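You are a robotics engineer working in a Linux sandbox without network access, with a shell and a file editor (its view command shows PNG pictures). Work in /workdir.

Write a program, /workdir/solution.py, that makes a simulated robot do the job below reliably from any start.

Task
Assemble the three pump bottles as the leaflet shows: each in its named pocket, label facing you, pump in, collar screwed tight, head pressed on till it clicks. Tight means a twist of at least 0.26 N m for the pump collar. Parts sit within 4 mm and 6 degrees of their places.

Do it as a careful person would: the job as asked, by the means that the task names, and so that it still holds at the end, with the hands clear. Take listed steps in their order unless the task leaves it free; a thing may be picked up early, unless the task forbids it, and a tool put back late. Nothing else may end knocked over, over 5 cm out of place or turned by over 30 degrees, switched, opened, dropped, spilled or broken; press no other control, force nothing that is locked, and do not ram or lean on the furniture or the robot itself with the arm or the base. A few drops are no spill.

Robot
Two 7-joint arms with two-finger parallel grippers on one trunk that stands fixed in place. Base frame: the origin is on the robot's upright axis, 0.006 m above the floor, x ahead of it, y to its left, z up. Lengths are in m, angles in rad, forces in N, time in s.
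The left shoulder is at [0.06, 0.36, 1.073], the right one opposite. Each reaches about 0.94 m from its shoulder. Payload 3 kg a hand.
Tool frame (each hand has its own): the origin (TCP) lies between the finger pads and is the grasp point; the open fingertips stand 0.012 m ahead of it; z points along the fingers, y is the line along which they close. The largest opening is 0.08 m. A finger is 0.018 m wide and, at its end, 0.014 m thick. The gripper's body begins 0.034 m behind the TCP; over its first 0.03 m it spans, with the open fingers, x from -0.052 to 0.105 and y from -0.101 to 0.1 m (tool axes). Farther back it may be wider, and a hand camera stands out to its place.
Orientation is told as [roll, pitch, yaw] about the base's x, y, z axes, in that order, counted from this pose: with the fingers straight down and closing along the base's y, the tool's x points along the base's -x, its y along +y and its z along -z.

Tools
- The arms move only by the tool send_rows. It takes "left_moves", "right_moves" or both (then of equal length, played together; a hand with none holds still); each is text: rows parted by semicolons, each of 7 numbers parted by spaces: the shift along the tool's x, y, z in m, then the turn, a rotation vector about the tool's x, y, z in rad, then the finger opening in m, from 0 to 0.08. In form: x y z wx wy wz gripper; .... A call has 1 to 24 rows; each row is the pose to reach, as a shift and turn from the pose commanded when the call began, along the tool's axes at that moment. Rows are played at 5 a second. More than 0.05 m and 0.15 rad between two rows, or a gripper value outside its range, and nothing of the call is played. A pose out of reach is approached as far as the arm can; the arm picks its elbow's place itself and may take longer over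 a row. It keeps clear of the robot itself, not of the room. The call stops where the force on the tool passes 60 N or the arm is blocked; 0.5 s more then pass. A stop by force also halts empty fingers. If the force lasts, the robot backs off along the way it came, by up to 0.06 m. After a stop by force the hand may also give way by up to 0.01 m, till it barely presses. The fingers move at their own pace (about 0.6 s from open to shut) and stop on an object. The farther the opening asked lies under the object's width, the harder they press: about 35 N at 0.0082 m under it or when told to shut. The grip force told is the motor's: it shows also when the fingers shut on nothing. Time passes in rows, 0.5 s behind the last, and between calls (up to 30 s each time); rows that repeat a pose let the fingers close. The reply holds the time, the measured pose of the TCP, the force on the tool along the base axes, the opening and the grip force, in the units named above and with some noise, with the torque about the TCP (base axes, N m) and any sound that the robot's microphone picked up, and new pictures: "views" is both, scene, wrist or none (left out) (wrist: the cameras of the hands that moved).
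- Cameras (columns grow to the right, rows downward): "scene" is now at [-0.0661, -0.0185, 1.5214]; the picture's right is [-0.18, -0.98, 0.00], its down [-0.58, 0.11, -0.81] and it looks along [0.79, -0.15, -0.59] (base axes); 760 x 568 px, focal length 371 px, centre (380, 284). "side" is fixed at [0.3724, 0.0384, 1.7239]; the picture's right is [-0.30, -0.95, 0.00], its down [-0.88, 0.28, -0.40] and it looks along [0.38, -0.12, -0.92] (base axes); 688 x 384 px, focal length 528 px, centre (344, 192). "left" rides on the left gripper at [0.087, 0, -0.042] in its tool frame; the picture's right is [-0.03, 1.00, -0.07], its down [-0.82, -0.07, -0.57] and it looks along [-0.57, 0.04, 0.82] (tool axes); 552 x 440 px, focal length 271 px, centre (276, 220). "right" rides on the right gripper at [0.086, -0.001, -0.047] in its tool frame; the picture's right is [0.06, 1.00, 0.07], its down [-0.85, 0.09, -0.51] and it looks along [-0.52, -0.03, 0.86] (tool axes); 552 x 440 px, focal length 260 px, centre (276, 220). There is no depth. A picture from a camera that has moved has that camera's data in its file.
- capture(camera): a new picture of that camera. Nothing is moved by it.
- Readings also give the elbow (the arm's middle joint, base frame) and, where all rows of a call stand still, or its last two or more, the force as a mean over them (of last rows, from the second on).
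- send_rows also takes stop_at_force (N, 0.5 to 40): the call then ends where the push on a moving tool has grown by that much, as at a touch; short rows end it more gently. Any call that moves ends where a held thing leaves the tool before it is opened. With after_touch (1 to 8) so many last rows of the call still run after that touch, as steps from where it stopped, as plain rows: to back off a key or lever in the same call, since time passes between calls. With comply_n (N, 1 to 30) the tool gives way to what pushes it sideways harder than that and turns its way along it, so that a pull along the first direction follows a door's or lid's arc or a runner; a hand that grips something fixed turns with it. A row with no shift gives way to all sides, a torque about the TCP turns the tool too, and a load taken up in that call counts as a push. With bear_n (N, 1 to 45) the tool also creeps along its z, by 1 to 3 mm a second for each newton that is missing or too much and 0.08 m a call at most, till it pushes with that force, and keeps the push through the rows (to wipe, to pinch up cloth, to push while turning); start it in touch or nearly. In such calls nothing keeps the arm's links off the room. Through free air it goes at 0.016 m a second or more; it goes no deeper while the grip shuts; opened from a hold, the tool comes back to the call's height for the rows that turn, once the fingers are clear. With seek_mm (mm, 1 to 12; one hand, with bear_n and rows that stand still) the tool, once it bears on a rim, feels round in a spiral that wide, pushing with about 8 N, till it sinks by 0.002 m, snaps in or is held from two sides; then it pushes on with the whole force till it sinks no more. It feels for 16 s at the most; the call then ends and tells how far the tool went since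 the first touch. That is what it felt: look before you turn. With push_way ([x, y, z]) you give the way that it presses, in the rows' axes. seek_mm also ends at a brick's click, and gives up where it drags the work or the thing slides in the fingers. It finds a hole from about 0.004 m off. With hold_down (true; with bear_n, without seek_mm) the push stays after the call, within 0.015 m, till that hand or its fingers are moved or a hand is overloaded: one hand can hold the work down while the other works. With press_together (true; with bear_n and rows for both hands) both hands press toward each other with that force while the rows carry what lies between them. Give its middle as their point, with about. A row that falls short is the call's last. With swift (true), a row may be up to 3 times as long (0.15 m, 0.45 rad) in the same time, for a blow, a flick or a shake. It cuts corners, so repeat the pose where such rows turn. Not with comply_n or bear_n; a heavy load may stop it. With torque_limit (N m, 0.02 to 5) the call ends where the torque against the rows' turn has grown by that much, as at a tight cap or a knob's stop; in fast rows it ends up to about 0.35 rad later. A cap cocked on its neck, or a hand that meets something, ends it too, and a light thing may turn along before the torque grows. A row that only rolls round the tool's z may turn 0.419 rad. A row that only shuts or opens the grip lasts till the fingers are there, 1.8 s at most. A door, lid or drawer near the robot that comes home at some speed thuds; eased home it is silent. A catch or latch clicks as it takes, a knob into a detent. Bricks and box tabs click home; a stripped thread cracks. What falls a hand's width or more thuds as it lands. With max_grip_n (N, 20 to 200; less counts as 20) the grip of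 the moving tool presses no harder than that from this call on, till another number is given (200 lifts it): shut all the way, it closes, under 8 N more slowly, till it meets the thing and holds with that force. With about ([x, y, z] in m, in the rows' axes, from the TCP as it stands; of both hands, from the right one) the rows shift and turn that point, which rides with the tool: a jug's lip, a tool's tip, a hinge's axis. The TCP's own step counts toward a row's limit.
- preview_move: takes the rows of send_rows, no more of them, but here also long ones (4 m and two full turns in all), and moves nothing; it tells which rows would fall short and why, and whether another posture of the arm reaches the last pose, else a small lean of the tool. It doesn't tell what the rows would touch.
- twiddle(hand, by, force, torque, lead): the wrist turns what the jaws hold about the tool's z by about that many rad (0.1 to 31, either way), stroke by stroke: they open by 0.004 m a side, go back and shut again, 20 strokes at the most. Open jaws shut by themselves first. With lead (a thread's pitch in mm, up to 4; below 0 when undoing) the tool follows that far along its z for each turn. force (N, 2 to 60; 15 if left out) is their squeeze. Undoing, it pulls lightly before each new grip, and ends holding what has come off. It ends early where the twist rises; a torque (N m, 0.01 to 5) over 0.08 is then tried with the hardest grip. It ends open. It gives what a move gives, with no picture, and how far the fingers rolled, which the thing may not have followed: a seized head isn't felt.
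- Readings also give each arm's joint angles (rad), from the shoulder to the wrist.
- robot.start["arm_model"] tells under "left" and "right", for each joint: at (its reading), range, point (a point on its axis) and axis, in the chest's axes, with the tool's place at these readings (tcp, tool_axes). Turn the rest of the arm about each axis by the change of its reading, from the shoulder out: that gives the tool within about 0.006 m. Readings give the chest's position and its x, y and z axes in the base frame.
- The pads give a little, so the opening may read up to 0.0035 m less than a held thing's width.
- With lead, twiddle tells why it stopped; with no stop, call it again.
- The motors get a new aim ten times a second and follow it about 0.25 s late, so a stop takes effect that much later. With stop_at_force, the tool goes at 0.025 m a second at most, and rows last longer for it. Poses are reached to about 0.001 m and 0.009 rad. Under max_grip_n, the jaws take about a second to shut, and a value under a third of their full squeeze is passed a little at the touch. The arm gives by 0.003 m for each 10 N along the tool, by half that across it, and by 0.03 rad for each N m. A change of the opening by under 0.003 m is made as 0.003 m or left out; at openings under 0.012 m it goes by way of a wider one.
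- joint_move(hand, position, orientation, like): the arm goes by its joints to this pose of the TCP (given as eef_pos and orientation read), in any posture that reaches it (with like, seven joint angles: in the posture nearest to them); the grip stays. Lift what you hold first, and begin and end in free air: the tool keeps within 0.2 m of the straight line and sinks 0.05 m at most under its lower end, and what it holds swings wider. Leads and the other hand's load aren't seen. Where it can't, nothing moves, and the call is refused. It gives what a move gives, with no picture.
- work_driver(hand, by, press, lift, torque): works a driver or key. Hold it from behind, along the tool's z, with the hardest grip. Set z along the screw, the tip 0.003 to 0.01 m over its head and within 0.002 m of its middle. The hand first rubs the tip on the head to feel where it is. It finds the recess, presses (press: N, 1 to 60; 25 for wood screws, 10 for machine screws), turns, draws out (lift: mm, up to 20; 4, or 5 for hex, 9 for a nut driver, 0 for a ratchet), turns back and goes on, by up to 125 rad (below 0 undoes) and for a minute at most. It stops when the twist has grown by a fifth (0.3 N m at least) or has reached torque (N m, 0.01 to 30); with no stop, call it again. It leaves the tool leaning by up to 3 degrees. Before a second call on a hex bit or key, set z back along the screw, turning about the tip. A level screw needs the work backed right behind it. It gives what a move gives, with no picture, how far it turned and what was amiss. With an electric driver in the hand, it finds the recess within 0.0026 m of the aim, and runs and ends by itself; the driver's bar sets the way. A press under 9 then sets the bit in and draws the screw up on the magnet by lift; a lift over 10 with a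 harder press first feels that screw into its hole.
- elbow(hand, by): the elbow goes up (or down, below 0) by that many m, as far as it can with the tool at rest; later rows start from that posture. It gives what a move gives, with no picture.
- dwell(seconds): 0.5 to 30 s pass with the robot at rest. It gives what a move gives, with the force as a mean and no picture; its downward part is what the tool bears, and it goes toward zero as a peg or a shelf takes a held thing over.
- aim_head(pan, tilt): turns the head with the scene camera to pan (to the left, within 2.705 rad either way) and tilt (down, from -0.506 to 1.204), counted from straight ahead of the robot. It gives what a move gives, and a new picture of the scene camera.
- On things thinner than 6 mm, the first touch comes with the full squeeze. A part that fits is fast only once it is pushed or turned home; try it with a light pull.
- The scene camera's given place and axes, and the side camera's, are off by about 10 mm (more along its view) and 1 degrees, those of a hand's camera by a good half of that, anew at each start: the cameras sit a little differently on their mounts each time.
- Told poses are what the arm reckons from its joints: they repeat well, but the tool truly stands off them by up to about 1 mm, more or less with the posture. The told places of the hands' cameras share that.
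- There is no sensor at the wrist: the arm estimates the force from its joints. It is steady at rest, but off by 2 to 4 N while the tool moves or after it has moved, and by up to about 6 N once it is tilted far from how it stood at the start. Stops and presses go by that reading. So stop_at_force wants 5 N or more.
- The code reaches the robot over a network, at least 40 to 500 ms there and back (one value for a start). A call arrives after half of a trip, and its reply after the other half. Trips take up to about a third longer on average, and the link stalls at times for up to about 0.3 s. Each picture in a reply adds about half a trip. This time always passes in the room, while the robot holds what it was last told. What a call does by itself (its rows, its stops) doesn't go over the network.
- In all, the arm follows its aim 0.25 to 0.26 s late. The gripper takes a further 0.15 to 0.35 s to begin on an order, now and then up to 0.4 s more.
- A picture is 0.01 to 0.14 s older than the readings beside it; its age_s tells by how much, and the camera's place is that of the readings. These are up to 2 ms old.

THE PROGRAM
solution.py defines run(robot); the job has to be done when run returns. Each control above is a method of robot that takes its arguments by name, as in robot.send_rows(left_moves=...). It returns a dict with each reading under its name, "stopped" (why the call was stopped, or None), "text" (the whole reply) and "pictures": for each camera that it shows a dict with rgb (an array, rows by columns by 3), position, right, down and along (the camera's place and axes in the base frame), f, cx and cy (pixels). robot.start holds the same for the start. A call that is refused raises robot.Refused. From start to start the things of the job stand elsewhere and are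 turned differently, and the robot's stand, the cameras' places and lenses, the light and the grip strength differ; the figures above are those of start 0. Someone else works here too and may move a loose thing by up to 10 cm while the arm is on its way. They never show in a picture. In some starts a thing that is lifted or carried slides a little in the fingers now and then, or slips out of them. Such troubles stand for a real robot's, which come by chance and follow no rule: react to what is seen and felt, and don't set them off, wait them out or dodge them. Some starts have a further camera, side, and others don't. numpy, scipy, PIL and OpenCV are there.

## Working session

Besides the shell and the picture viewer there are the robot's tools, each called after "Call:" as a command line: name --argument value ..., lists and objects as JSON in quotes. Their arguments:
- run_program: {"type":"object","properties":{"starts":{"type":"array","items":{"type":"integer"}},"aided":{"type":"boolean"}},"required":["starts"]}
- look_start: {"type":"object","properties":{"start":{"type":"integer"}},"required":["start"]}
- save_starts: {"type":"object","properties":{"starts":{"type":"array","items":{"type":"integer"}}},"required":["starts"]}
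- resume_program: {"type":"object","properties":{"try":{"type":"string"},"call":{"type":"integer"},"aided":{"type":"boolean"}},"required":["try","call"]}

Start 0 reads:
clock: 0.0
left_eef_pos: [0.4796, 0.0743, 1.0507]
left_orientation: [0.0, 0.0, 0.0]
left_ft_force: [0.0, 0.0, 0.0]
left_moment: [0.0, 0.0, 0.0]
left_width: 0.0799
left_finger_force: 0.0
left_joint angles: [0.119, -0.108, 0.468, 2.238, 0.058, 1.0, 0.555]
left_elbow: [0.0939, 0.318, 1.395]
right_eef_pos: [0.4601, -0.3835, 1.045]
right_orientation: [0.0, 0.0, 0.0]
right_ft_force: [0.0, 0.0, 0.0]
right_moment: [0.0, 0.0, 0.0]
right_width: 0.0799
right_finger_force: 0.0
right_joint angles: [-0.061, -0.417, 0.003, 2.573, 0.0, 0.986, -0.059]
right_elbow: [0.007, -0.3569, 1.3949]
chest position: [0.0, 0.0001, 1.073]
chest axes: [[1.0, 0.0, 0.0], [0.0, 1.0, 0.0], [0.0, 0.0, 1.0]]
head pan, tilt: [-0.187, 0.628]
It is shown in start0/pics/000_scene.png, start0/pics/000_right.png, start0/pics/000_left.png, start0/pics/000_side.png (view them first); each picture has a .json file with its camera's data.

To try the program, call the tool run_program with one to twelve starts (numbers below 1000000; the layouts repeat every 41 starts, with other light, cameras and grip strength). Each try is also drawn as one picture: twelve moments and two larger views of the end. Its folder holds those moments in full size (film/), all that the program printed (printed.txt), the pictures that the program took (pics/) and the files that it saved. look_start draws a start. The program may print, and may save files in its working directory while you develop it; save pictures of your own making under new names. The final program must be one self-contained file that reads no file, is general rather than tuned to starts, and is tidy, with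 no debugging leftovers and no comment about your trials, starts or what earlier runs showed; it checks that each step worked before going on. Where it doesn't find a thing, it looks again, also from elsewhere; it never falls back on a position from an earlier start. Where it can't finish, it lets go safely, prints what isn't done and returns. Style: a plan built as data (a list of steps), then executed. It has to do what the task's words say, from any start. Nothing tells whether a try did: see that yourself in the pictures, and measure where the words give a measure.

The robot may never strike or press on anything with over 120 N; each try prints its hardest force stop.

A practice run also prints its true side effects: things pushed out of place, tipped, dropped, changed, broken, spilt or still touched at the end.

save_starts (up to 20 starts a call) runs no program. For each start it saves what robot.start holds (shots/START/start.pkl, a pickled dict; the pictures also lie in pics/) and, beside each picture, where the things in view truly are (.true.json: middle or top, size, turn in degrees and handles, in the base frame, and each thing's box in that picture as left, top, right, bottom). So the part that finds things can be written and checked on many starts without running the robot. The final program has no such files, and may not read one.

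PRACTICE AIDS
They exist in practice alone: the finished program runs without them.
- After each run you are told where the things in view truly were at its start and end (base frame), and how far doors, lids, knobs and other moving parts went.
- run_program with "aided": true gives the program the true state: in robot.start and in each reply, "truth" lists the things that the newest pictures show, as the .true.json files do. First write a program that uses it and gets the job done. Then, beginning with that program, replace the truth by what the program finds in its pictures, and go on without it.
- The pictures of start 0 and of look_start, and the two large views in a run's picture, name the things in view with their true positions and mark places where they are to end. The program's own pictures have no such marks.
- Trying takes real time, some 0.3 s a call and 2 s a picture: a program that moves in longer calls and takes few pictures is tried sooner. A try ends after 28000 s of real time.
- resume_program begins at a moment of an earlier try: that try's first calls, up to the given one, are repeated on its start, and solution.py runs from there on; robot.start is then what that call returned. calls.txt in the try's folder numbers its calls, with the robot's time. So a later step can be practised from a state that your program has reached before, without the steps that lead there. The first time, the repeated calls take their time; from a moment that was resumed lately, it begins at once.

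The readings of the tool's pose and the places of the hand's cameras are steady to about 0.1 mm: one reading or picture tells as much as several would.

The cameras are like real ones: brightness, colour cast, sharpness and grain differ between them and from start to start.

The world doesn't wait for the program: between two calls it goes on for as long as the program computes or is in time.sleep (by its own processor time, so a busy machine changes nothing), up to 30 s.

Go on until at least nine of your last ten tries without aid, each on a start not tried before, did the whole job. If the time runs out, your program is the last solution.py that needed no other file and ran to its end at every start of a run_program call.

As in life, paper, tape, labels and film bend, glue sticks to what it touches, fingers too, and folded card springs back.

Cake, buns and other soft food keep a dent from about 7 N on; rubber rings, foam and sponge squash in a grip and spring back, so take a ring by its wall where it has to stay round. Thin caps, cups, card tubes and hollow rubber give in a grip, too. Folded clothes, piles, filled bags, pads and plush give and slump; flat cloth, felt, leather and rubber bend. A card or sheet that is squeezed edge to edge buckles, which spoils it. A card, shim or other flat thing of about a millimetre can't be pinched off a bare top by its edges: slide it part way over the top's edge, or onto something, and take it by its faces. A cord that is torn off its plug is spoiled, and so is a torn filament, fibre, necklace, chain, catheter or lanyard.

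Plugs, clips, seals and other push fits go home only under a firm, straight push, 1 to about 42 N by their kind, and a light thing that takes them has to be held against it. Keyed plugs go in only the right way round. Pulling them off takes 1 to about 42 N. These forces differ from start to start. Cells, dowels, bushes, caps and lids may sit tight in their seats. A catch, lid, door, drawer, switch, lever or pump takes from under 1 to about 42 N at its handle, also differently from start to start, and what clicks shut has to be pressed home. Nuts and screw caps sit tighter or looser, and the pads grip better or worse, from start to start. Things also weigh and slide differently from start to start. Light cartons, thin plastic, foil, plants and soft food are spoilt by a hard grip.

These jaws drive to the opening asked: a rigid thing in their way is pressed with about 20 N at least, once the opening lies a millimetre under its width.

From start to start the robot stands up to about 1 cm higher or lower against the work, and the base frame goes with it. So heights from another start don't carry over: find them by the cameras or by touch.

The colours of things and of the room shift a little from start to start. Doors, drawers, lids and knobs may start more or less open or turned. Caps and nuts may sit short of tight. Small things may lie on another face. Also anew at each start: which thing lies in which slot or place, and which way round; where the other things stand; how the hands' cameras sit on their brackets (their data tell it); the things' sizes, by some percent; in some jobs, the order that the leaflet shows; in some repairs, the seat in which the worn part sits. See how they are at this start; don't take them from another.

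```bash
cd /workdir; ls -laR . | head -60; for f in start0/pics/*.json; do echo $f; cat $f; echo; done; nproc; free -g; python3 -c "import cv2, numpy, scipy; print(cv2.__version__, numpy.__version__, scipy.__version__)"; python3 --version; pip list 2>/dev/null
```

```text
.:
total 16
drwxr-xr-x  4 agent agent 4096 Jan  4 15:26 .
drwxr-xr-x 22 root  root  4096 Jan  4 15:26 ..
drwxr-xr-x  2 agent agent 4096 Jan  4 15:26 pics
drwxr-xr-x  3 agent agent 4096 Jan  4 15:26 start0

./pics:
total 8
drwxr-xr-x 2 agent agent 4096 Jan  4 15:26 .
drwxr-xr-x 4 agent agent 4096 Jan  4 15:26 ..

./start0:
total 12
drwxr-xr-x 3 agent agent 4096 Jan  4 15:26 .
drwxr-xr-x 4 agent agent 4096 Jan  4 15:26 ..
drwxr-xr-x 2 agent agent 4096 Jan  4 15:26 pics

./start0/pics:
total 1804
drwxr-xr-x 2 agent agent   4096 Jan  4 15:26 .
drwxr-xr-x 3 agent agent   4096 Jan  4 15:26 ..
-rw-r--r-- 1 agent agent    198 Jan  1  1970 000_left.json
-rw-r--r-- 1 agent agent 402391 Jan  1  1970 000_left.png
-rw-r--r-- 1 agent agent    200 Jan  1  1970 000_right.json
-rw-r--r-- 1 agent agent 402092 Jan  1  1970 000_right.png
-rw-r--r-- 1 agent agent    201 Jan  1  1970 000_scene.json
-rw-r--r-- 1 agent agent 585353 Jan  1  1970 000_scene.png
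-rw-r--r-- 1 agent agent    197 Jan  1  1970 000_side.json
-rw-r--r-- 1 agent agent 423396 Jan  1  1970 000_side.png
start0/pics/000_left.json
{"position": [0.3936, 0.0739, 1.0921], "right": [0.0304, 0.9971, 0.0694], "down": [0.8189, -0.0646, 0.5703], "along": [0.5731, 0.0395, -0.8186], "f": 271.0, "cx": 276.0, "cy": 220.0, "age_s": 0.029}
start0/pics/000_right.json
{"position": [0.3747, -0.3843, 1.0922], "right": [-0.0633, 0.9952, -0.0743], "down": [0.8532, 0.0925, 0.5132], "along": [0.5177, -0.031, -0.8551], "f": 260.3, "cx": 276.0, "cy": 220.0, "age_s": 0.042}
start0/pics/000_scene.json
{"position": [-0.0661, -0.0185, 1.5214], "right": [-0.1848, -0.9828, 0.0], "down": [-0.5782, 0.1087, -0.8086], "along": [0.7947, -0.1495, -0.5883], "f": 371.3, "cx": 380.0, "cy": 284.0, "age_s": 0.023}
start0/pics/000_side.json
{"position": [0.3724, 0.0384, 1.7239], "right": [-0.3018, -0.9534, 0.0], "down": [-0.875, 0.277, -0.3971], "along": [0.3786, -0.1198, -0.9178], "f": 527.5, "cx": 344.0, "cy": 192.0, "age_s": 0.034}
2
               total        used        free      shared  buff/cache   available
Mem:               3           0           3           0           0           3
Swap:              0           0           0
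4.12.0 2.3.5 1.16.1
Python 3.13.15
```

View /workdir/start0/pics/000_scene.png

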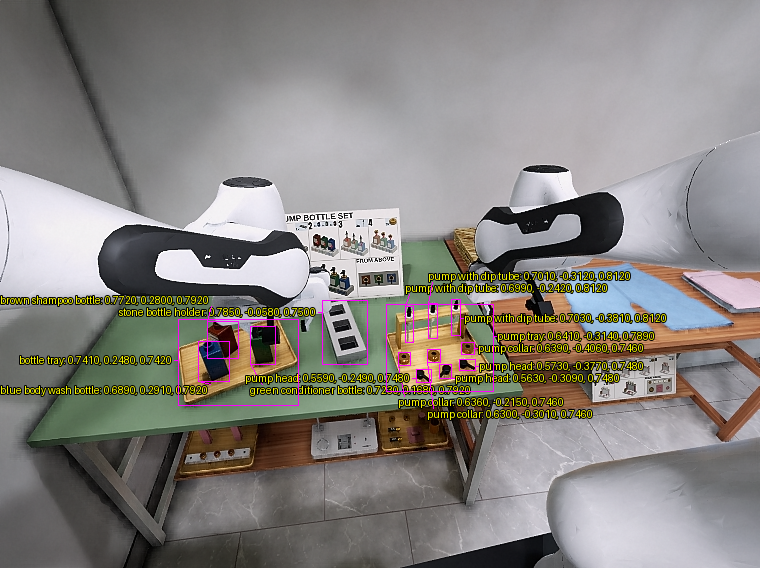

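View /workdir/start0/pics/000_right.png

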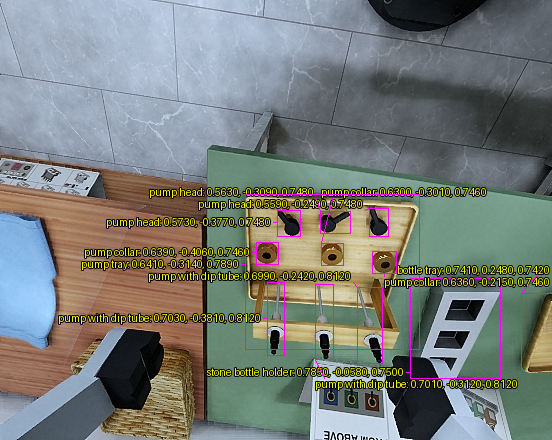

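View /workdir/start0/pics/000_left.png

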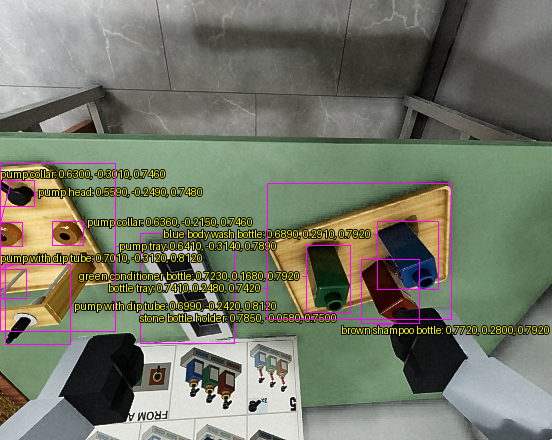

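View /workdir/start0/pics/000_side.png

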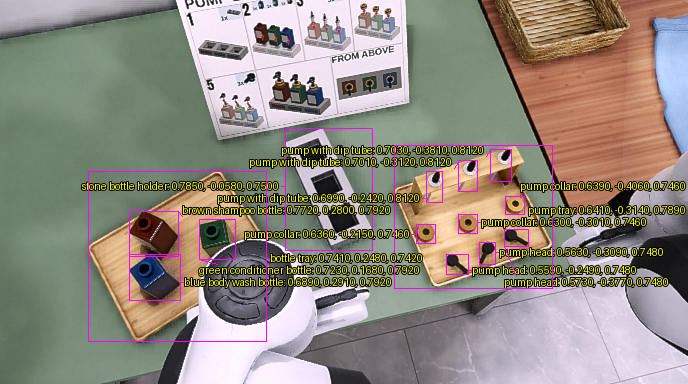

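Call:
save_starts --starts '[0,1,2,3,4,5,6,7,8,9,10,11,12,13,14,15,16,17,18,19]'

```text
shots/0: start.pkl, pics/000_scene.true.json, pics/000_right.true.json, pics/000_left.true.json, pics/000_side.true.json
shots/1: start.pkl, pics/000_scene.true.json, pics/000_right.true.json, pics/000_left.true.json, pics/000_side.true.json
shots/2: start.pkl, pics/000_scene.true.json, pics/000_right.true.json, pics/000_left.true.json, pics/000_side.true.json
shots/3: start.pkl, pics/000_scene.true.json, pics/000_right.true.json, pics/000_left.true.json, pics/000_side.true.json
shots/4: start.pkl, pics/000_scene.true.json, pics/000_right.true.json, pics/000_left.true.json, pics/000_side.true.json
shots/5: start.pkl, pics/000_scene.true.json, pics/000_right.true.json, pics/000_left.true.json, pics/000_side.true.json
shots/6: start.pkl, pics/000_scene.true.json, pics/000_right.true.json, pics/000_left.true.json, pics/000_side.true.json
shots/7: start.pkl, pics/000_scene.true.json, pics/000_right.true.json, pics/000_left.true.json, pics/000_side.true.json
shots/8: start.pkl, pics/000_scene.true.json, pics/000_right.true.json, pics/000_left.true.json, pics/000_side.true.json
shots/9: start.pkl, pics/000_scene.true.json, pics/000_right.true.json, pics/000_left.true.json, pics/000_side.true.json
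shots/10: start.pkl, pics/000_scene.true.json, pics/000_right.true.json, pics/000_left.true.json, pics/000_side.true.json
shots/11: start.pkl, pics/000_scene.true.json, pics/000_right.true.json, pics/000_left.true.json, pics/000_side.true.json
shots/12: start.pkl, pics/000_scene.true.json, pics/000_right.true.json, pics/000_left.true.json, pics/000_side.true.json
shots/13: start.pkl, pics/000_scene.true.json, pics/000_right.true.json, pics/000_left.true.json, pics/000_side.true.json
shots/14: start.pkl, pics/000_scene.true.json, pics/000_right.true.json, pics/000_left.true.json, pics/000_side.true.json
shots/15: start.pkl, pics/000_scene.true.json, pics/000_right.true.json, pics/000_left.true.json, pics/000_side.true.json
shots/16: start.pkl, pics/000_scene.true.json, pics/000_right.true.json, pics/000_left.true.json, pics/000_side.true.json
shots/17: start.pkl, pics/000_scene.true.json, pics/000_right.true.json, pics/000_left.true.json, pics/000_side.true.json
shots/18: start.pkl, pics/000_scene.true.json, pics/000_right.true.json, pics/000_left.true.json, pics/000_side.true.json
shots/19: start.pkl, pics/000_scene.true.json, pics/000_right.true.json, pics/000_left.true.json, pics/000_side.true.json
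```

```bash
cd /workdir; ls -R shots/0; cat shots/0/pics/000_scene.true.json; echo; python3 -c "
import pickle
d=pickle.load(open('shots/0/start.pkl','rb'))
for k,v in d.items():
    if k=='pictures':
        for c,p in v.items(): print(c,{a:(b if a!='rgb' else b.shape) for a,b in p.items()})
    else: print(k,':',v)
"
```

```text
shots/0:
pics
start.pkl

shots/0/pics:
000_left.json
000_left.png
000_left.true.json
000_right.json
000_right.png
000_right.true.json
000_scene.json
000_scene.png
000_scene.true.json
000_side.json
000_side.png
000_side.true.json
{"time_s": 0.0, "things": [{"name": "stone bottle holder", "centre": [0.785, -0.058, 0.75], "size": [0.241, 0.085, 0.033], "yaw": -173.0, "tilt": 0, "foot_top_z": [0.734, 0.767], "box": [322, 300, 367, 364]}, {"name": "brown shampoo bottle", "centre": [0.772, 0.28, 0.792], "size": [0.048, 0.048, 0.108], "yaw": -132.0, "tilt": 0, "foot_top_z": [0.739, 0.846], "box": [207, 321, 238, 358]}, {"name": "pump with dip tube", "centre": [0.699, -0.242, 0.812], "size": [0.025, 0.025, 0.134], "yaw": -168.0, "tilt": 0, "foot_top_z": [0.745, 0.878], "box": [405, 306, 413, 342]}, {"name": "green conditioner bottle", "centre": [0.723, 0.168, 0.792], "size": [0.048, 0.048, 0.108], "yaw": 88.0, "tilt": 0, "foot_top_z": [0.739, 0.846], "box": [250, 326, 275, 364]}, {"name": "pump with dip tube", "centre": [0.701, -0.312, 0.812], "size": [0.025, 0.025, 0.134], "yaw": 41.0, "tilt": 0, "foot_top_z": [0.745, 0.878], "box": [428, 303, 437, 338]}, {"name": "blue body wash bottle", "centre": [0.689, 0.291, 0.792], "size": [0.048, 0.048, 0.108], "yaw": 114.0, "tilt": 0, "foot_top_z": [0.739, 0.846], "box": [198, 341, 229, 381]}, {"name": "pump with dip tube", "centre": [0.703, -0.381, 0.812], "size": [0.025, 0.025, 0.134], "yaw": -120.0, "tilt":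 0, "foot_top_z": [0.745, 0.878], "box": [451, 299, 460, 335]}, {"name": "pump collar", "centre": [0.636, -0.215, 0.746], "size": [0.034, 0.034, 0.016], "yaw": -24.0, "tilt": 0, "foot_top_z": [0.738, 0.754], "box": [398, 352, 410, 365]}, {"name": "pump head", "centre": [0.559, -0.249, 0.748], "size": [0.023, 0.047, 0.02], "yaw": -59.0, "tilt": 0, "foot_top_z": [0.738, 0.759], "box": [416, 369, 431, 382]}, {"name": "pump collar", "centre": [0.63, -0.301, 0.746], "size": [0.034, 0.034, 0.016], "yaw": -149.0, "tilt": 0, "foot_top_z": [0.738, 0.754], "box": [427, 349, 440, 362]}, {"name": "pump head", "centre": [0.563, -0.309, 0.748], "size": [0.023, 0.047, 0.02], "yaw": -138.0, "tilt": 0, "foot_top_z": [0.738, 0.759], "box": [439, 364, 451, 378]}, {"name": "pump collar", "centre": [0.639, -0.406, 0.746], "size": [0.034, 0.034, 0.016], "yaw": -142.0, "tilt": 0, "foot_top_z": [0.738, 0.754], "box": [461, 342, 474, 354]}, {"name": "pump head", "centre": [0.573, -0.377, 0.748], "size": [0.023, 0.047, 0.02], "yaw": -50.0, "tilt": 0, "foot_top_z": [0.738, 0.759], "box": [459, 359, 475, 370]}, {"name": "pump tray", "centre": [0.641, -0.314, 0.789], "size": [0.251, 0.213, 0.111], "yaw": -88.0, "tilt": 0, "foot_top_z": [0.734, 0.845], "box": [386, 304, 493, 391]}, {"name": "bottle tray", "centre": [0.741, 0.248, 0.742], "size": [0.292, 0.219, 0.016], "yaw": -73.0, "tilt": 0, "foot_top_z": [0.734, 0.75], "box": [178, 319, 298, 405]}]}
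stopped : None
text : clock: 0.0
left_eef_pos: [0.4796, 0.0743, 1.0507]
left_orientation: [0.0, 0.0, 0.0]
left_ft_force: [0.0, 0.0, 0.0]
left_moment: [0.0, 0.0, 0.0]
left_width: 0.0799
left_finger_force: 0.0
left_joint angles: [0.119, -0.108, 0.468, 2.238, 0.058, 1.0, 0.555]
left_elbow: [0.0939, 0.318, 1.395]
right_eef_pos: [0.4601, -0.3835, 1.045]
right_orientation: [0.0, 0.0, 0.0]
right_ft_force: [0.0, 0.0, 0.0]
right_moment: [0.0, 0.0, 0.0]
right_width: 0.0799
right_finger_force: 0.0
right_joint angles: [-0.061, -0.417, 0.003, 2.573, 0.0, 0.986, -0.059]
right_elbow: [0.007, -0.3569, 1.3949]
chest position: [0.0, 0.0001, 1.073]
chest axes: [[1.0, 0.0, 0.0], [0.0, 1.0, 0.0], [0.0, 0.0, 1.0]]
head pan, tilt: [-0.187, 0.628]
clock : 0.0
left_eef_pos : [0.4796, 0.0743, 1.0507]
left_orientation : [0.0, 0.0, 0.0]
left_ft_force : [0.0, 0.0, 0.0]
left_moment : [0.0, 0.0, 0.0]
left_width : 0.0799
left_finger_force : 0.0
left_joint angles : [0.119, -0.108, 0.468, 2.238, 0.058, 1.0, 0.555]
left_elbow : [0.0939, 0.318, 1.395]
right_eef_pos : [0.4601, -0.3835, 1.045]
right_orientation : [0.0, 0.0, 0.0]
right_ft_force : [0.0, 0.0, 0.0]
right_moment : [0.0, 0.0, 0.0]
right_width : 0.0799
right_finger_force : 0.0
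right_joint angles : [-0.061, -0.417, 0.003, 2.573, 0.0, 0.986, -0.059]
right_elbow : [0.007, -0.3569, 1.3949]
chest position : [0.0, 0.0001, 1.073]
chest axes : [[1.0, 0.0, 0.0], [0.0, 1.0, 0.0], [0.0, 0.0, 1.0]]
head pan, tilt : [-0.187, 0.628]
scene {'position': array([-0.0661, -0.0185,  1.5214]), 'right': array([-0.1848, -0.9828,  0.    ]), 'down': array([-0.5782,  0.1087, -0.8086]), 'along': array([ 0.7947, -0.1495, -0.5883]), 'f': 371.3, 'cx': 380.0, 'cy': 284.0, 'age_s': 0.023, 'rgb': (568, 760, 3)}
right {'position': array([ 0.3747, -0.3843,  1.0922]), 'right': array([-0.0633,  0.9952, -0.0743]), 'down': array([0.8532, 0.0925, 0.5132]), 'along': array([ 0.5177, -0.031 , -0.8551]), 'f': 260.3, 'cx': 276.0, 'cy': 220.0, 'age_s': 0.042, 'rgb': (440, 552, 3)}
left {'position': array([0.3936, 0.0739, 1.0921]), 'right': array([0.0304, 0.9971, 0.0694]), 'down': array([ 0.8189, -0.0646,  0.5703]), 'along': array([ 0.5731,  0.0395, -0.8186]), 'f': 271.0, 'cx': 276.0, 'cy': 220.0, 'age_s': 0.029, 'rgb': (440, 552, 3)}
side {'position': array([0.3724, 0.0384, 1.7239]), 'right': array([-0.3018, -0.9534,  0.    ]), 'down': array([-0.875 ,  0.277 , -0.3971]), 'along': array([ 0.3786, -0.1198, -0.9178]), 'f': 527.5, 'cx': 344.0, 'cy': 192.0, 'age_s': 0.034, 'rgb': (384, 688, 3)}
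arm_model : {'left': {'at': [0.11938, -0.10821, 0.46845, 2.23769, 0.05725, 1.0006, 0.55467], 'range': [[-2.86234, 2.86234], [-1.72788, 1.72788], [-2.86234, 2.86234], [0.10472, 3.03687], [-2.86234, 2.86234], [-0.57596, 3.12414], [-3.64774, 2.07694]], 'point': [[0.06, 0.36, 0.0], [0.06, 0.36, 0.0], [0.0261, 0.3641, 0.3142], [0.0943, 0.3184, 0.3221], [0.4046, 0.1208, 0.1844], [0.4046, 0.1208, 0.1844], [0.4795, 0.0745, 0.0775]], 'axis': [[0.0, 0.0, -1.0], [0.119, 0.9929, 0.0], [0.1073, -0.0129, -0.9941], [0.5519, 0.8325, 0.0488], [-0.7162, 0.4431, 0.5392], [0.5265, 0.8502, 0.0007], [-0.0009, -0.0002, 1.0]], 'slides': [False, False, False, False, False, False, False], 'tcp': [0.4796, 0.0745, -0.0225], 'tool_axes': [[-1.0, -0.0002, -0.0009], [-0.0002, 1.0, 0.0002], [0.0009, 0.0002, -1.0]]}, 'right': {'at': [-0.06126, -0.41783, 0.00279, 2.57349, 0.00087, 0.98594, -0.05986], 'range': [[-2.86234, 2.86234], [-1.72788, 1.72788], [-2.86234, 2.86234], [0.10472, 3.03687], [-2.86234, 2.86234], [-0.57596, 3.12414], [-3.64774, 2.07694]], 'point': [[0.06, -0.36, 0.0], [0.06, -0.36, 0.0], [-0.068, -0.3521, 0.2888], [0.0073, -0.3565, 0.3223], [0.3724, -0.3782, 0.1791], [0.3724, -0.3782, 0.1791], [0.4602, -0.3834, 0.0721]], 'axis': [[0.0, 0.0, 1.0], [0.0612, 0.9981, 0.0], [-0.405, 0.0248, 0.914], [0.0587, 0.9983, -0.0011], [0.8324, -0.0495, -0.552], [0.0591, 0.9983, -0.0004], [0.0, -0.0004, -1.0]], 'slides': [False, False, False, False, False, False, False], 'tcp': [0.4602, -0.3835, -0.0279], 'tool_axes': [[-1.0, -0.0007, 0.0], [-0.0007, 1.0, -0.0004], [0.0, -0.0004, -1.0]]}}
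```

Call:
save_starts --starts '[20,21,22,23,24,25,26,27,28,29,30,31,32,33,34,35,36,37,38,39]'

```text
shots/20: start.pkl, pics/000_scene.true.json, pics/000_right.true.json, pics/000_left.true.json, pics/000_side.true.json
shots/21: start.pkl, pics/000_scene.true.json, pics/000_right.true.json, pics/000_left.true.json, pics/000_side.true.json
shots/22: start.pkl, pics/000_scene.true.json, pics/000_right.true.json, pics/000_left.true.json, pics/000_side.true.json
shots/23: start.pkl, pics/000_scene.true.json, pics/000_right.true.json, pics/000_left.true.json, pics/000_side.true.json
shots/24: start.pkl, pics/000_scene.true.json, pics/000_right.true.json, pics/000_left.true.json, pics/000_side.true.json
shots/25: start.pkl, pics/000_scene.true.json, pics/000_right.true.json, pics/000_left.true.json, pics/000_side.true.json
shots/26: start.pkl, pics/000_scene.true.json, pics/000_right.true.json, pics/000_left.true.json, pics/000_side.true.json
shots/27: start.pkl, pics/000_scene.true.json, pics/000_right.true.json, pics/000_left.true.json, pics/000_side.true.json
shots/28: start.pkl, pics/000_scene.true.json, pics/000_right.true.json, pics/000_left.true.json, pics/000_side.true.json
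shots/29: start.pkl, pics/000_scene.true.json, pics/000_right.true.json, pics/000_left.true.json, pics/000_side.true.json
shots/30: start.pkl, pics/000_scene.true.json, pics/000_right.true.json, pics/000_left.true.json, pics/000_side.true.json
shots/31: start.pkl, pics/000_scene.true.json, pics/000_right.true.json, pics/000_left.true.json, pics/000_side.true.json
shots/32: start.pkl, pics/000_scene.true.json, pics/000_right.true.json, pics/000_left.true.json, pics/000_side.true.json
shots/33: start.pkl, pics/000_scene.true.json, pics/000_right.true.json, pics/000_left.true.json, pics/000_side.true.json
shots/34: start.pkl, pics/000_scene.true.json, pics/000_right.true.json, pics/000_left.true.json, pics/000_side.true.json
shots/35: start.pkl, pics/000_scene.true.json, pics/000_right.true.json, pics/000_left.true.json, pics/000_side.true.json
shots/36: start.pkl, pics/000_scene.true.json, pics/000_right.true.json, pics/000_left.true.json, pics/000_side.true.json
shots/37: start.pkl, pics/000_scene.true.json, pics/000_right.true.json, pics/000_left.true.json, pics/000_side.true.json
shots/38: start.pkl, pics/000_scene.true.json, pics/000_right.true.json, pics/000_left.true.json, pics/000_side.true.json
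shots/39: start.pkl, pics/000_scene.true.json, pics/000_right.true.json, pics/000_left.true.json, pics/000_side.true.json
```

```bash
cd /workdir; mkdir -p dev view; cat > dev/stats.py <<'E'
import pickle,json,glob,numpy as np
for s in range(40):
    d=pickle.load(open(f'shots/{s}/start.pkl','rb'))
    things={}
    for f in glob.glob(f'shots/{s}/pics/*.true.json'):
        for t in json.load(open(f))['things']:
            things[(t['name'],tuple(t['centre']))]=t
    T=list(things.values())
    print('==',s,list(d['pictures']),'L',d['left_eef_pos'],d['left_orientation'],'R',d['right_eef_pos'],d['head pan, tilt'], d['chest position'])
    for n in sorted(set(t['name'] for t in T)):
        if n in ('stone bottle holder','pump tray','bottle tray') or 'bottle' in n or s<3:
            for t in T:
                if t['name']==n: print('   ',n,t['centre'],t['size'],t['yaw'],t['tilt'],t['foot_top_z'])
E
python3 dev/stats.py | head -150
```

```text
== 0 ['scene', 'right', 'left', 'side'] L [0.4796, 0.0743, 1.0507] [0.0, 0.0, 0.0] R [0.4601, -0.3835, 1.045] [-0.187, 0.628] [0.0, 0.0001, 1.073]
    blue body wash bottle [0.689, 0.291, 0.792] [0.048, 0.048, 0.108] 114.0 0 [0.739, 0.846]
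    bottle tray [0.741, 0.248, 0.742] [0.292, 0.219, 0.016] -73.0 0 [0.734, 0.75]
    brown shampoo bottle [0.772, 0.28, 0.792] [0.048, 0.048, 0.108] -132.0 0 [0.739, 0.846]
    green conditioner bottle [0.723, 0.168, 0.792] [0.048, 0.048, 0.108] 88.0 0 [0.739, 0.846]
    pump collar [0.636, -0.215, 0.746] [0.034, 0.034, 0.016] -24.0 0 [0.738, 0.754]
    pump collar [0.63, -0.301, 0.746] [0.034, 0.034, 0.016] -149.0 0 [0.738, 0.754]
    pump collar [0.639, -0.406, 0.746] [0.034, 0.034, 0.016] -142.0 0 [0.738, 0.754]
    pump head [0.559, -0.249, 0.748] [0.023, 0.047, 0.02] -59.0 0 [0.738, 0.759]
    pump head [0.563, -0.309, 0.748] [0.023, 0.047, 0.02] -138.0 0 [0.738, 0.759]
    pump head [0.573, -0.377, 0.748] [0.023, 0.047, 0.02] -50.0 0 [0.738, 0.759]
    pump tray [0.641, -0.314, 0.789] [0.251, 0.213, 0.111] -88.0 0 [0.734, 0.845]
    pump with dip tube [0.699, -0.242, 0.812] [0.025, 0.025, 0.134] -168.0 0 [0.745, 0.878]
    pump with dip tube [0.701, -0.312, 0.812] [0.025, 0.025, 0.134] 41.0 0 [0.745, 0.878]
    pump with dip tube [0.703, -0.381, 0.812] [0.025, 0.025, 0.134] -120.0 0 [0.745, 0.878]
    stone bottle holder [0.785, -0.058, 0.75] [0.241, 0.085, 0.033] -173.0 0 [0.734, 0.767]
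== 1 ['scene', 'right', 'left', 'side'] L [0.5234, 0.2031, 1.1052] [0.0, 0.0, 0.0] R [0.5717, -0.2784, 1.0105] [0.017, 0.742] [-0.0, 0.0, 1.073]
    blue body wash bottle [0.832, 0.433, 0.793] [0.049, 0.049, 0.11] 129.0 0 [0.738, 0.848]
    brown shampoo bottle [0.75, 0.302, 0.793] [0.049, 0.049, 0.11] 54.0 0 [0.738, 0.848]
    green conditioner bottle [0.73, 0.439, 0.793] [0.049, 0.049, 0.11] -168.0 0 [0.738, 0.848]
    pump collar [0.729, -0.21, 0.746] [0.035, 0.035, 0.016] 161.0 0 [0.738, 0.754]
    pump collar [0.705, -0.267, 0.746] [0.035, 0.035, 0.016] 128.0 0 [0.738, 0.754]
    pump collar [0.719, -0.335, 0.746] [0.035, 0.035, 0.016] -145.0 0 [0.738, 0.754]
    pump head [0.629, -0.204, 0.748] [0.024, 0.048, 0.021] -89.0 0 [0.738, 0.758]
    pump head [0.643, -0.29, 0.748] [0.024, 0.048, 0.021] -10.0 0 [0.738, 0.758]
    pump head [0.67, -0.359, 0.748] [0.024, 0.048, 0.021] -72.0 0 [0.738, 0.758]
    pump tray [0.724, -0.271, 0.79] [0.256, 0.218, 0.114] -87.0 0 [0.733, 0.847]
    pump with dip tube [0.781, -0.196, 0.813] [0.025, 0.025, 0.137] -52.0 0 [0.744, 0.881]
    pump with dip tube [0.785, -0.267, 0.813] [0.025, 0.025, 0.137] -177.0 0 [0.744, 0.881]
    pump with dip tube [0.789, -0.338, 0.813] [0.025, 0.025, 0.137] -153.0 0 [0.744, 0.881]
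    stone bottle holder [0.823, 0.039, 0.75] [0.247, 0.087, 0.034] -158.0 0 [0.733, 0.767]
== 2 ['scene', 'right', 'left', 'side'] L [0.3209, 0.5231, 1.061] [0.0, 0.0, 0.0] R [0.4565, -0.3201, 1.0773] [-0.044, 0.784] [-0.0001, 0.0, 1.0731]
    blue body wash bottle [0.688, 0.205, 0.8] [0.049, 0.049, 0.109] 150.0 0 [0.746, 0.855]
    brown shampoo bottle [0.76, 0.258, 0.8] [0.049, 0.049, 0.109] -177.0 0 [0.746, 0.855]
    green conditioner bottle [0.655, 0.345, 0.8] [0.049, 0.049, 0.109] -47.0 0 [0.746, 0.855]
    pump collar [0.754, -0.295, 0.753] [0.034, 0.034, 0.016] 161.0 0 [0.745, 0.761]
    pump collar [0.727, -0.365, 0.753] [0.034, 0.034, 0.016] -99.0 0 [0.745, 0.761]
    pump collar [0.701, -0.432, 0.753] [0.034, 0.034, 0.016] -144.0 0 [0.745, 0.761]
    pump head [0.683, -0.235, 0.756] [0.024, 0.047, 0.021] 162.0 0 [0.745, 0.766]
    pump head [0.664, -0.345, 0.756] [0.024, 0.047, 0.021] 13.0 0 [0.745, 0.766]
    pump head [0.665, -0.408, 0.756] [0.024, 0.047, 0.021] -25.0 0 [0.745, 0.766]
    pump tray [0.735, -0.345, 0.797] [0.254, 0.216, 0.113] -102.0 0 [0.741, 0.854]
    pump with dip tube [0.809, -0.289, 0.82] [0.025, 0.025, 0.135] 147.0 0 [0.752, 0.887]
    pump with dip tube [0.795, -0.358, 0.82] [0.025, 0.025, 0.135] 86.0 0 [0.752, 0.887]
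    pump with dip tube [0.78, -0.427, 0.82] [0.025, 0.025, 0.135] -166.0 0 [0.752, 0.887]
    stone bottle holder [0.818, -0.008, 0.758] [0.244, 0.086, 0.034] -174.0 0 [0.741, 0.775]
== 3 ['scene', 'right', 'left', 'side'] L [0.6444, 0.2074, 1.0131] [0.0, -0.002, 0.002] R [0.4462, -0.3016, 1.0004] [0.01, 0.747] [-0.0001, -0.0001, 1.0729]
    blue body wash bottle [0.767, 0.247, 0.793] [0.05, 0.05, 0.11] -5.0 0 [0.738, 0.849]
    bottle tray [0.785, 0.344, 0.741] [0.26, 0.223, 0.016] -86.0 0 [0.733, 0.749]
    brown shampoo bottle [0.736, 0.389, 0.793] [0.05, 0.05, 0.11] 131.0 0 [0.738, 0.849]
    green conditioner bottle [0.843, 0.331, 0.793] [0.05, 0.05, 0.11] -47.0 0 [0.738, 0.849]
    pump tray [0.683, -0.253, 0.79] [0.257, 0.219, 0.114] -105.0 0 [0.733, 0.847]
    stone bottle holder [0.783, 0.039, 0.75] [0.248, 0.088, 0.034] 75.0 0 [0.733, 0.767]
== 4 ['scene', 'right', 'left', 'side'] L [0.5016, 0.3117, 1.0105] [0.0, 0.0, 0.0] R [0.6155, -0.2534, 1.099] [0.222, 0.778] [0.0, 0.0001, 1.0731]
    blue body wash bottle [0.695, 0.368, 0.799] [0.055, 0.055, 0.122] 26.0 0 [0.738, 0.86]
    bottle tray [0.696, 0.471, 0.741] [0.285, 0.219, 0.017] -72.0 0 [0.732, 0.75]
    brown shampoo bottle [0.619, 0.542, 0.799] [0.055, 0.055, 0.122] 75.0 0 [0.738, 0.86]
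    green conditioner bottle [0.734, 0.501, 0.799] [0.055, 0.055, 0.122] -21.0 0 [0.738, 0.86]
    pump tray [0.719, -0.143, 0.795] [0.284, 0.242, 0.126] -82.0 0 [0.732, 0.859]
    stone bottle holder [0.78, 0.173, 0.751] [0.273, 0.097, 0.038] -169.0 0 [0.732, 0.77]
== 5 ['scene', 'right', 'left', 'side'] L [0.677, 0.1224, 1.1082] [0.0, 0.0, 0.0] R [0.5341, -0.3466, 1.0572] [-0.045, 0.705] [-0.0001, 0.0001, 1.0728]
    blue body wash bottle [0.832, 0.263, 0.81] [0.054, 0.054, 0.12] -91.0 0 [0.75, 0.87]
    bottle tray [0.768, 0.268, 0.754] [0.258, 0.232, 0.017] -91.0 0 [0.745, 0.762]
    brown shampoo bottle [0.722, 0.217, 0.81] [0.054, 0.054, 0.12] -116.0 0 [0.75, 0.87]
    green conditioner bottle [0.716, 0.35, 0.81] [0.054, 0.054, 0.12] 0.0 0 [0.75, 0.87]
    pump tray [0.751, -0.301, 0.807] [0.278, 0.237, 0.124] -93.0 0 [0.745, 0.869]
    stone bottle holder [0.833, 0.012, 0.764] [0.268, 0.095, 0.037] -32.0 0 [0.745, 0.782]
== 6 ['scene', 'right', 'left', 'side'] L [0.4707, 0.3187, 1.0815] [0.0, 0.002, 0.001] R [0.6628, -0.1429, 1.0764] [0.182, 0.754] [0.0001, 0.0002, 1.073]
    blue body wash bottle [0.704, 0.615, 0.809] [0.051, 0.051, 0.113] 154.0 0 [0.752, 0.865]
    brown shampoo bottle [0.757, 0.542, 0.809] [0.051, 0.051, 0.113] 29.0 0 [0.752, 0.865]
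    green conditioner bottle [0.665, 0.524, 0.809] [0.051, 0.051, 0.113] 78.0 0 [0.752, 0.865]
    pump tray [0.71, -0.077, 0.806] [0.264, 0.225, 0.117] -68.0 0 [0.747, 0.865]
    stone bottle holder [0.763, 0.184, 0.765] [0.254, 0.09, 0.035] 27.0 0 [0.747, 0.783]
== 7 ['scene', 'right', 'left', 'side'] L [0.5855, 0.2067, 1.1092] [0.0, 0.0, 0.0] R [0.5218, -0.2435, 1.0896] [0.188, 0.757] [0.0, -0.0002, 1.0731]
    blue body wash bottle [0.613, 0.543, 0.798] [0.055, 0.055, 0.124] -111.0 0 [0.736, 0.86]
    brown shampoo bottle [0.731, 0.455, 0.798] [0.055, 0.055, 0.124] -34.0 0 [0.736, 0.86]
    green conditioner bottle [0.641, 0.398, 0.798] [0.055, 0.055, 0.124] -1.0 0 [0.736, 0.86]
    pump tray [0.753, -0.172, 0.795] [0.288, 0.245, 0.128] -97.0 0 [0.731, 0.859]
    stone bottle holder [0.817, 0.133, 0.75] [0.277, 0.098, 0.038] 87.0 0 [0.731, 0.77]
== 8 ['scene', 'right', 'left', 'side'] L [0.497, 0.2034, 1.0525] [0.0, 0.002, -0.002] R [0.6307, -0.2963, 1.0895] [0.115, 0.757] [-0.0001, -0.0001, 1.0729]
    blue body wash bottle [0.632, 0.48, 0.806] [0.054, 0.054, 0.12] 131.0 0 [0.746, 0.866]
    bottle tray [0.675, 0.397, 0.75] [0.26, 0.224, 0.017] -89.0 0 [0.741, 0.758]
    brown shampoo bottle [0.701, 0.414, 0.806] [0.054, 0.054, 0.12] -15.0 0 [0.746, 0.866]
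    green conditioner bottle [0.637, 0.31, 0.806] [0.054, 0.054, 0.12] 102.0 0 [0.746, 0.866]
    pump tray [0.72, -0.256, 0.803] [0.279, 0.237, 0.124] -86.0 0 [0.741, 0.865]
    stone bottle holder [0.779, 0.084, 0.76] [0.268, 0.095, 0.037] 166.0 0 [0.741, 0.778]
== 9 ['scene', 'right', 'left', 'side'] L [0.6033, 0.1055, 1.0443] [0.0, 0.0, 0.0] R [0.6034, -0.308, 1.0119] [0.113, 0.763] [-0.0, -0.0001, 1.073]
    blue body wash bottle [0.633, 0.438, 0.808] [0.049, 0.049, 0.109] 62.0 0 [0.754, 0.863]
    bottle tray [0.686, 0.367, 0.757] [0.252, 0.235, 0.017] -88.0 0 [0.748, 0.765]
    brown shampoo bottle [0.651, 0.277, 0.808] [0.049, 0.049, 0.109] -156.0 0 [0.754, 0.863]
    green conditioner bottle [0.718, 0.352, 0.808] [0.049, 0.049, 0.109] -116.0 0 [0.754, 0.863]
    pump tray [0.745, -0.274, 0.805] [0.254, 0.216, 0.113] -77.0 0 [0.748, 0.861]
    stone bottle holder [0.792, -0.038, 0.765] [0.244, 0.086, 0.034] 174.0 0 [0.748, 0.782]
== 10 ['scene', 'right', 'left', 'side'] L [0.6617, 0.2191, 1.0474] [0.0, 0.0, 0.0] R [0.5661, -0.2414, 1.1107] [0.091, 0.733] [0.0001, 0.0001, 1.073]
    blue body wash bottle [0.756, 0.435, 0.802] [0.048, 0.048, 0.108] -44.0 0 [0.748, 0.856]
    bottle tray [0.738, 0.431, 0.751] [0.287, 0.214, 0.016] -76.0 0 [0.743, 0.759]
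    brown shampoo bottle [0.725, 0.337, 0.802] [0.048, 0.048, 0.108] 135.0 0 [0.748, 0.856]
    green conditioner bottle [0.67, 0.518, 0.802] [0.048, 0.048, 0.108] -103.0 0 [0.748, 0.856]
    pump tray [0.762, -0.26, 0.799] [0.251, 0.214, 0.111] -80.0 0 [0.743, 0.854]
    stone bottle holder [0.665, 0.071, 0.76] [0.242, 0.085, 0.033] -88.0 0 [0.743, 0.776]
== 11 ['scene', 'right', 'left', 'side'] L [0.5635, 0.2029, 1.107] [0.0, 0.0, 0.0] R [0.5724, -0.2952, 1.0503] [-0.037, 0.606] [0.0, -0.0, 1.0729]
    blue body wash bottle [0.852, 0.401, 0.799] [0.055, 0.055, 0.124] 62.0 0 [0.737, 0.86]
    brown shampoo bottle [0.718, 0.484, 0.799] [0.055, 0.055, 0.124] 71.0 0 [0.737, 0.86]
    green conditioner bottle [0.766, 0.338, 0.799] [0.055, 0.055, 0.124] -101.0 0 [0.737, 0.86]
    pump tray [0.75, -0.172, 0.796] [0.288, 0.245, 0.128] -94.0 0 [0.732, 0.86]
    stone bottle holder [0.84, 0.136, 0.751] [0.277, 0.098, 0.038] 175.0 0 [0.732, 0.77]
== 12 ['scene', 'right', 'left', 'side'] L [0.6488, 0.1851, 1.0601] [0.0, 0.0, 0.0] R [0.521, -0.2938, 1.0873] [0.101, 0.777] [-0.0, 0.0002, 1.0729]
    blue body wash bottle [0.662, 0.303, 0.813] [0.053, 0.053, 0.119] 41.0 0 [0.753, 0.872]
    bottle tray [0.711, 0.347, 0.756] [0.265, 0.222, 0.016] -93.0 0 [0.748, 0.765]
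    brown shampoo bottle [0.751, 0.363, 0.813] [0.053, 0.053, 0.119] -38.0 0 [0.753, 0.872]
    green conditioner bottle [0.657, 0.418, 0.813] [0.053, 0.053, 0.119] 140.0 0 [0.753, 0.872]
    pump tray [0.696, -0.227, 0.81] [0.277, 0.236, 0.123] -97.0 0 [0.748, 0.871]
    stone bottle holder [0.727, 0.028, 0.767] [0.267, 0.094, 0.037] 158.0 0 [0.748, 0.785]
== 13 ['scene', 'right', 'left', 'side'] L [0.5515, 0.2009, 1.0808] [0.0, 0.002, 0.0] R [0.4988, -0.2883, 1.0125] [0.072, 0.789] [-0.0001, 0.0, 1.0731]
    blue body wash bottle [0.794, 0.446, 0.798] [0.053, 0.053, 0.117] -74.0 0 [0.739, 0.857]
    brown shampoo bottle [0.729, 0.331, 0.798] [0.053, 0.053, 0.117] -98.0 0 [0.739, 0.857]
    green conditioner bottle [0.734, 0.504, 0.798] [0.053, 0.053, 0.117] -87.0 0 [0.739, 0.857]
    pump tray [0.652, -0.222, 0.795] [0.273, 0.233, 0.121] -96.0 0 [0.734, 0.855]
    stone bottle holder [0.792, 0.095, 0.752] [0.263, 0.093, 0.036] -58.0 0 [0.734, 0.77]
== 14 ['scene', 'right', 'left', 'side'] L [0.5573, 0.1797, 1.0868] [0.0, -0.002, 0.0] R [0.4971, -0.2226, 1.0676] [0.075, 0.791] [0.0, 0.0001, 1.0729]
    blue body wash bottle [0.671, 0.439, 0.808] [0.051, 0.051, 0.115] -174.0 0 [0.751, 0.866]
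    brown shampoo bottle [0.768, 0.413, 0.808] [0.051, 0.051, 0.115] -58.0 0 [0.751, 0.866]
    green conditioner bottle [0.763, 0.515, 0.808] [0.051, 0.051, 0.115] -128.0 0 [0.751, 0.866]
    pump tray [0.631, -0.227, 0.806] [0.267, 0.227, 0.119] -95.0 0 [0.746, 0.865]
    stone bottle holder [0.782, 0.123, 0.764] [0.257, 0.091, 0.036] 152.0 0 [0.746, 0.782]
== 15 ['scene', 'right', 'left', 'side'] L [0.6305, 0.2143, 1.0867] [0.0, 0.0, 0.0] R [0.5585, -0.412, 1.0456] [0.063, 0.738] [-0.0, -0.0, 1.073]
    blue body wash bottle [0.711, 0.42, 0.811] [0.05, 0.05, 0.111] 151.0 0 [0.755, 0.866]
    bottle tray [0.765, 0.338, 0.759] [0.282, 0.232, 0.017] -75.0 0 [0.75, 0.767]
    brown shampoo bottle [0.758, 0.227, 0.811] [0.05, 0.05, 0.111] 116.0 0 [0.755, 0.866]
    green conditioner bottle [0.816, 0.362, 0.811] [0.05, 0.05, 0.111] 59.0 0 [0.755, 0.866]
    pump tray [0.703, -0.262, 0.807] [0.258, 0.22, 0.115] -80.0 0 [0.75, 0.865]
    stone bottle holder [0.777, -0.041, 0.767] [0.249, 0.088, 0.034] -174.0 0 [0.75, 0.784]
== 16 ['scene', 'right', 'left', 'side'] L [0.6153, 0.2517, 1.083] [0.0, 0.0, 0.0] R [0.47, -0.2278, 1.0425] [0.262, 0.539] [0.0, 0.0001, 1.073]
    blue body wash bottle [0.738, 0.346, 0.802] [0.052, 0.052, 0.116] 50.0 0 [0.744, 0.86]
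    bottle tray [0.763, 0.411, 0.747] [0.253, 0.239, 0.017] -78.0 0 [0.739, 0.756]
    brown shampoo bottle [0.801, 0.445, 0.802] [0.052, 0.052, 0.116] -150.0 0 [0.744, 0.86]
    green conditioner bottle [0.681, 0.462, 0.802] [0.052, 0.052, 0.116] 175.0 0 [0.744, 0.86]
    pump tray [0.734, -0.207, 0.799] [0.27, 0.23, 0.12] -105.0 0 [0.739, 0.859]
    stone bottle holder [0.804, 0.108, 0.757] [0.26, 0.092, 0.036] -138.0 0 [0.739, 0.775]
== 17 ['scene', 'right', 'left', 'side'] L [0.5839, 0.2253, 1.0113] [0.0, 0.0, 0.002] R [0.6063, -0.2572, 1.0926] [0.127, 0.799] [0.0001, -0.0, 1.0729]
    blue body wash bottle [0.817, 0.368, 0.793] [0.049, 0.049, 0.109] -155.0 0 [0.739, 0.848]
    bottle tray [0.763, 0.363, 0.742] [0.261, 0.228, 0.016] -94.0 0 [0.734, 0.75]
    brown shampoo bottle [0.69, 0.295, 0.793] [0.049, 0.049, 0.109] 68.0 0 [0.739, 0.848]
    green conditioner bottle [0.715, 0.458, 0.793] [0.049, 0.049, 0.109] 116.0 0 [0.739, 0.848]
    pump tray [0.644, -0.193, 0.79] [0.253, 0.216, 0.113] -91.0 0 [0.734, 0.846]
    stone bottle holder [0.791, 0.058, 0.751] [0.244, 0.086, 0.034] 19.0 0 [0.734, 0.768]
== 18 ['scene', 'right', 'left', 'side'] L [0.4951, 0.2882, 1.0673] [0.0, 0.002, 0.0] R [0.6267, -0.2078, 1.1057] [0.283, 0.572] [-0.0002, -0.0003, 1.073]
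    blue body wash bottle [0.653, 0.323, 0.797] [0.048, 0.048, 0.108] -66.0 0 [0.743, 0.851]
    bottle tray [0.725, 0.379, 0.746] [0.277, 0.238, 0.016] -96.0 0 [0.738, 0.755]
    brown shampoo bottle [0.669, 0.452, 0.797] [0.048, 0.048, 0.108] 12.0 0 [0.743, 0.851]Traceback (most recent call last):
  File "/workdir/dev/stats.py", line 9, in <module>
    print('==',s,list(d['pictures']),'L',d['left_eef_pos'],d['left_orientation'],'R',d['right_eef_pos'],d['head pan, tilt'], d['chest position'])
    ~~~~~^^^^^^^^^^^^^^^^^^^^^^^^^^^^^^^^^^^^^^^^^^^^^^^^^^^^^^^^^^^^^^^^^^^^^^^^^^^^^^^^^^^^^^^^^^^^^^^^^^^^^^^^^^^^^^^^^^^^^^^^^^^^^^^^^^^^^^^^
BrokenPipeError: [Errno 32] Broken pipe
```

```bash
cd /workdir; python3 -c "
import pickle,cv2,numpy as np
ims=[]
for s in range(12):
    ims.append(cv2.imread(f'shots/{s}/pics/000_side.png'))
print([i.shape for i in ims])
ims=[cv2.resize(i,(688,384)) for i in ims]
cv2.imwrite('view/a.png',np.vstack([np.hstack(ims[i:i+3]) for i in range(0,12,3)]))
"
```

```text
[(384, 688, 3), (384, 688, 3), (384, 688, 3), (384, 688, 3), (384, 688, 3), (384, 688, 3), (384, 688, 3), (384, 688, 3), (384, 688, 3), (384, 688, 3), (384, 688, 3), (384, 688, 3)]
```

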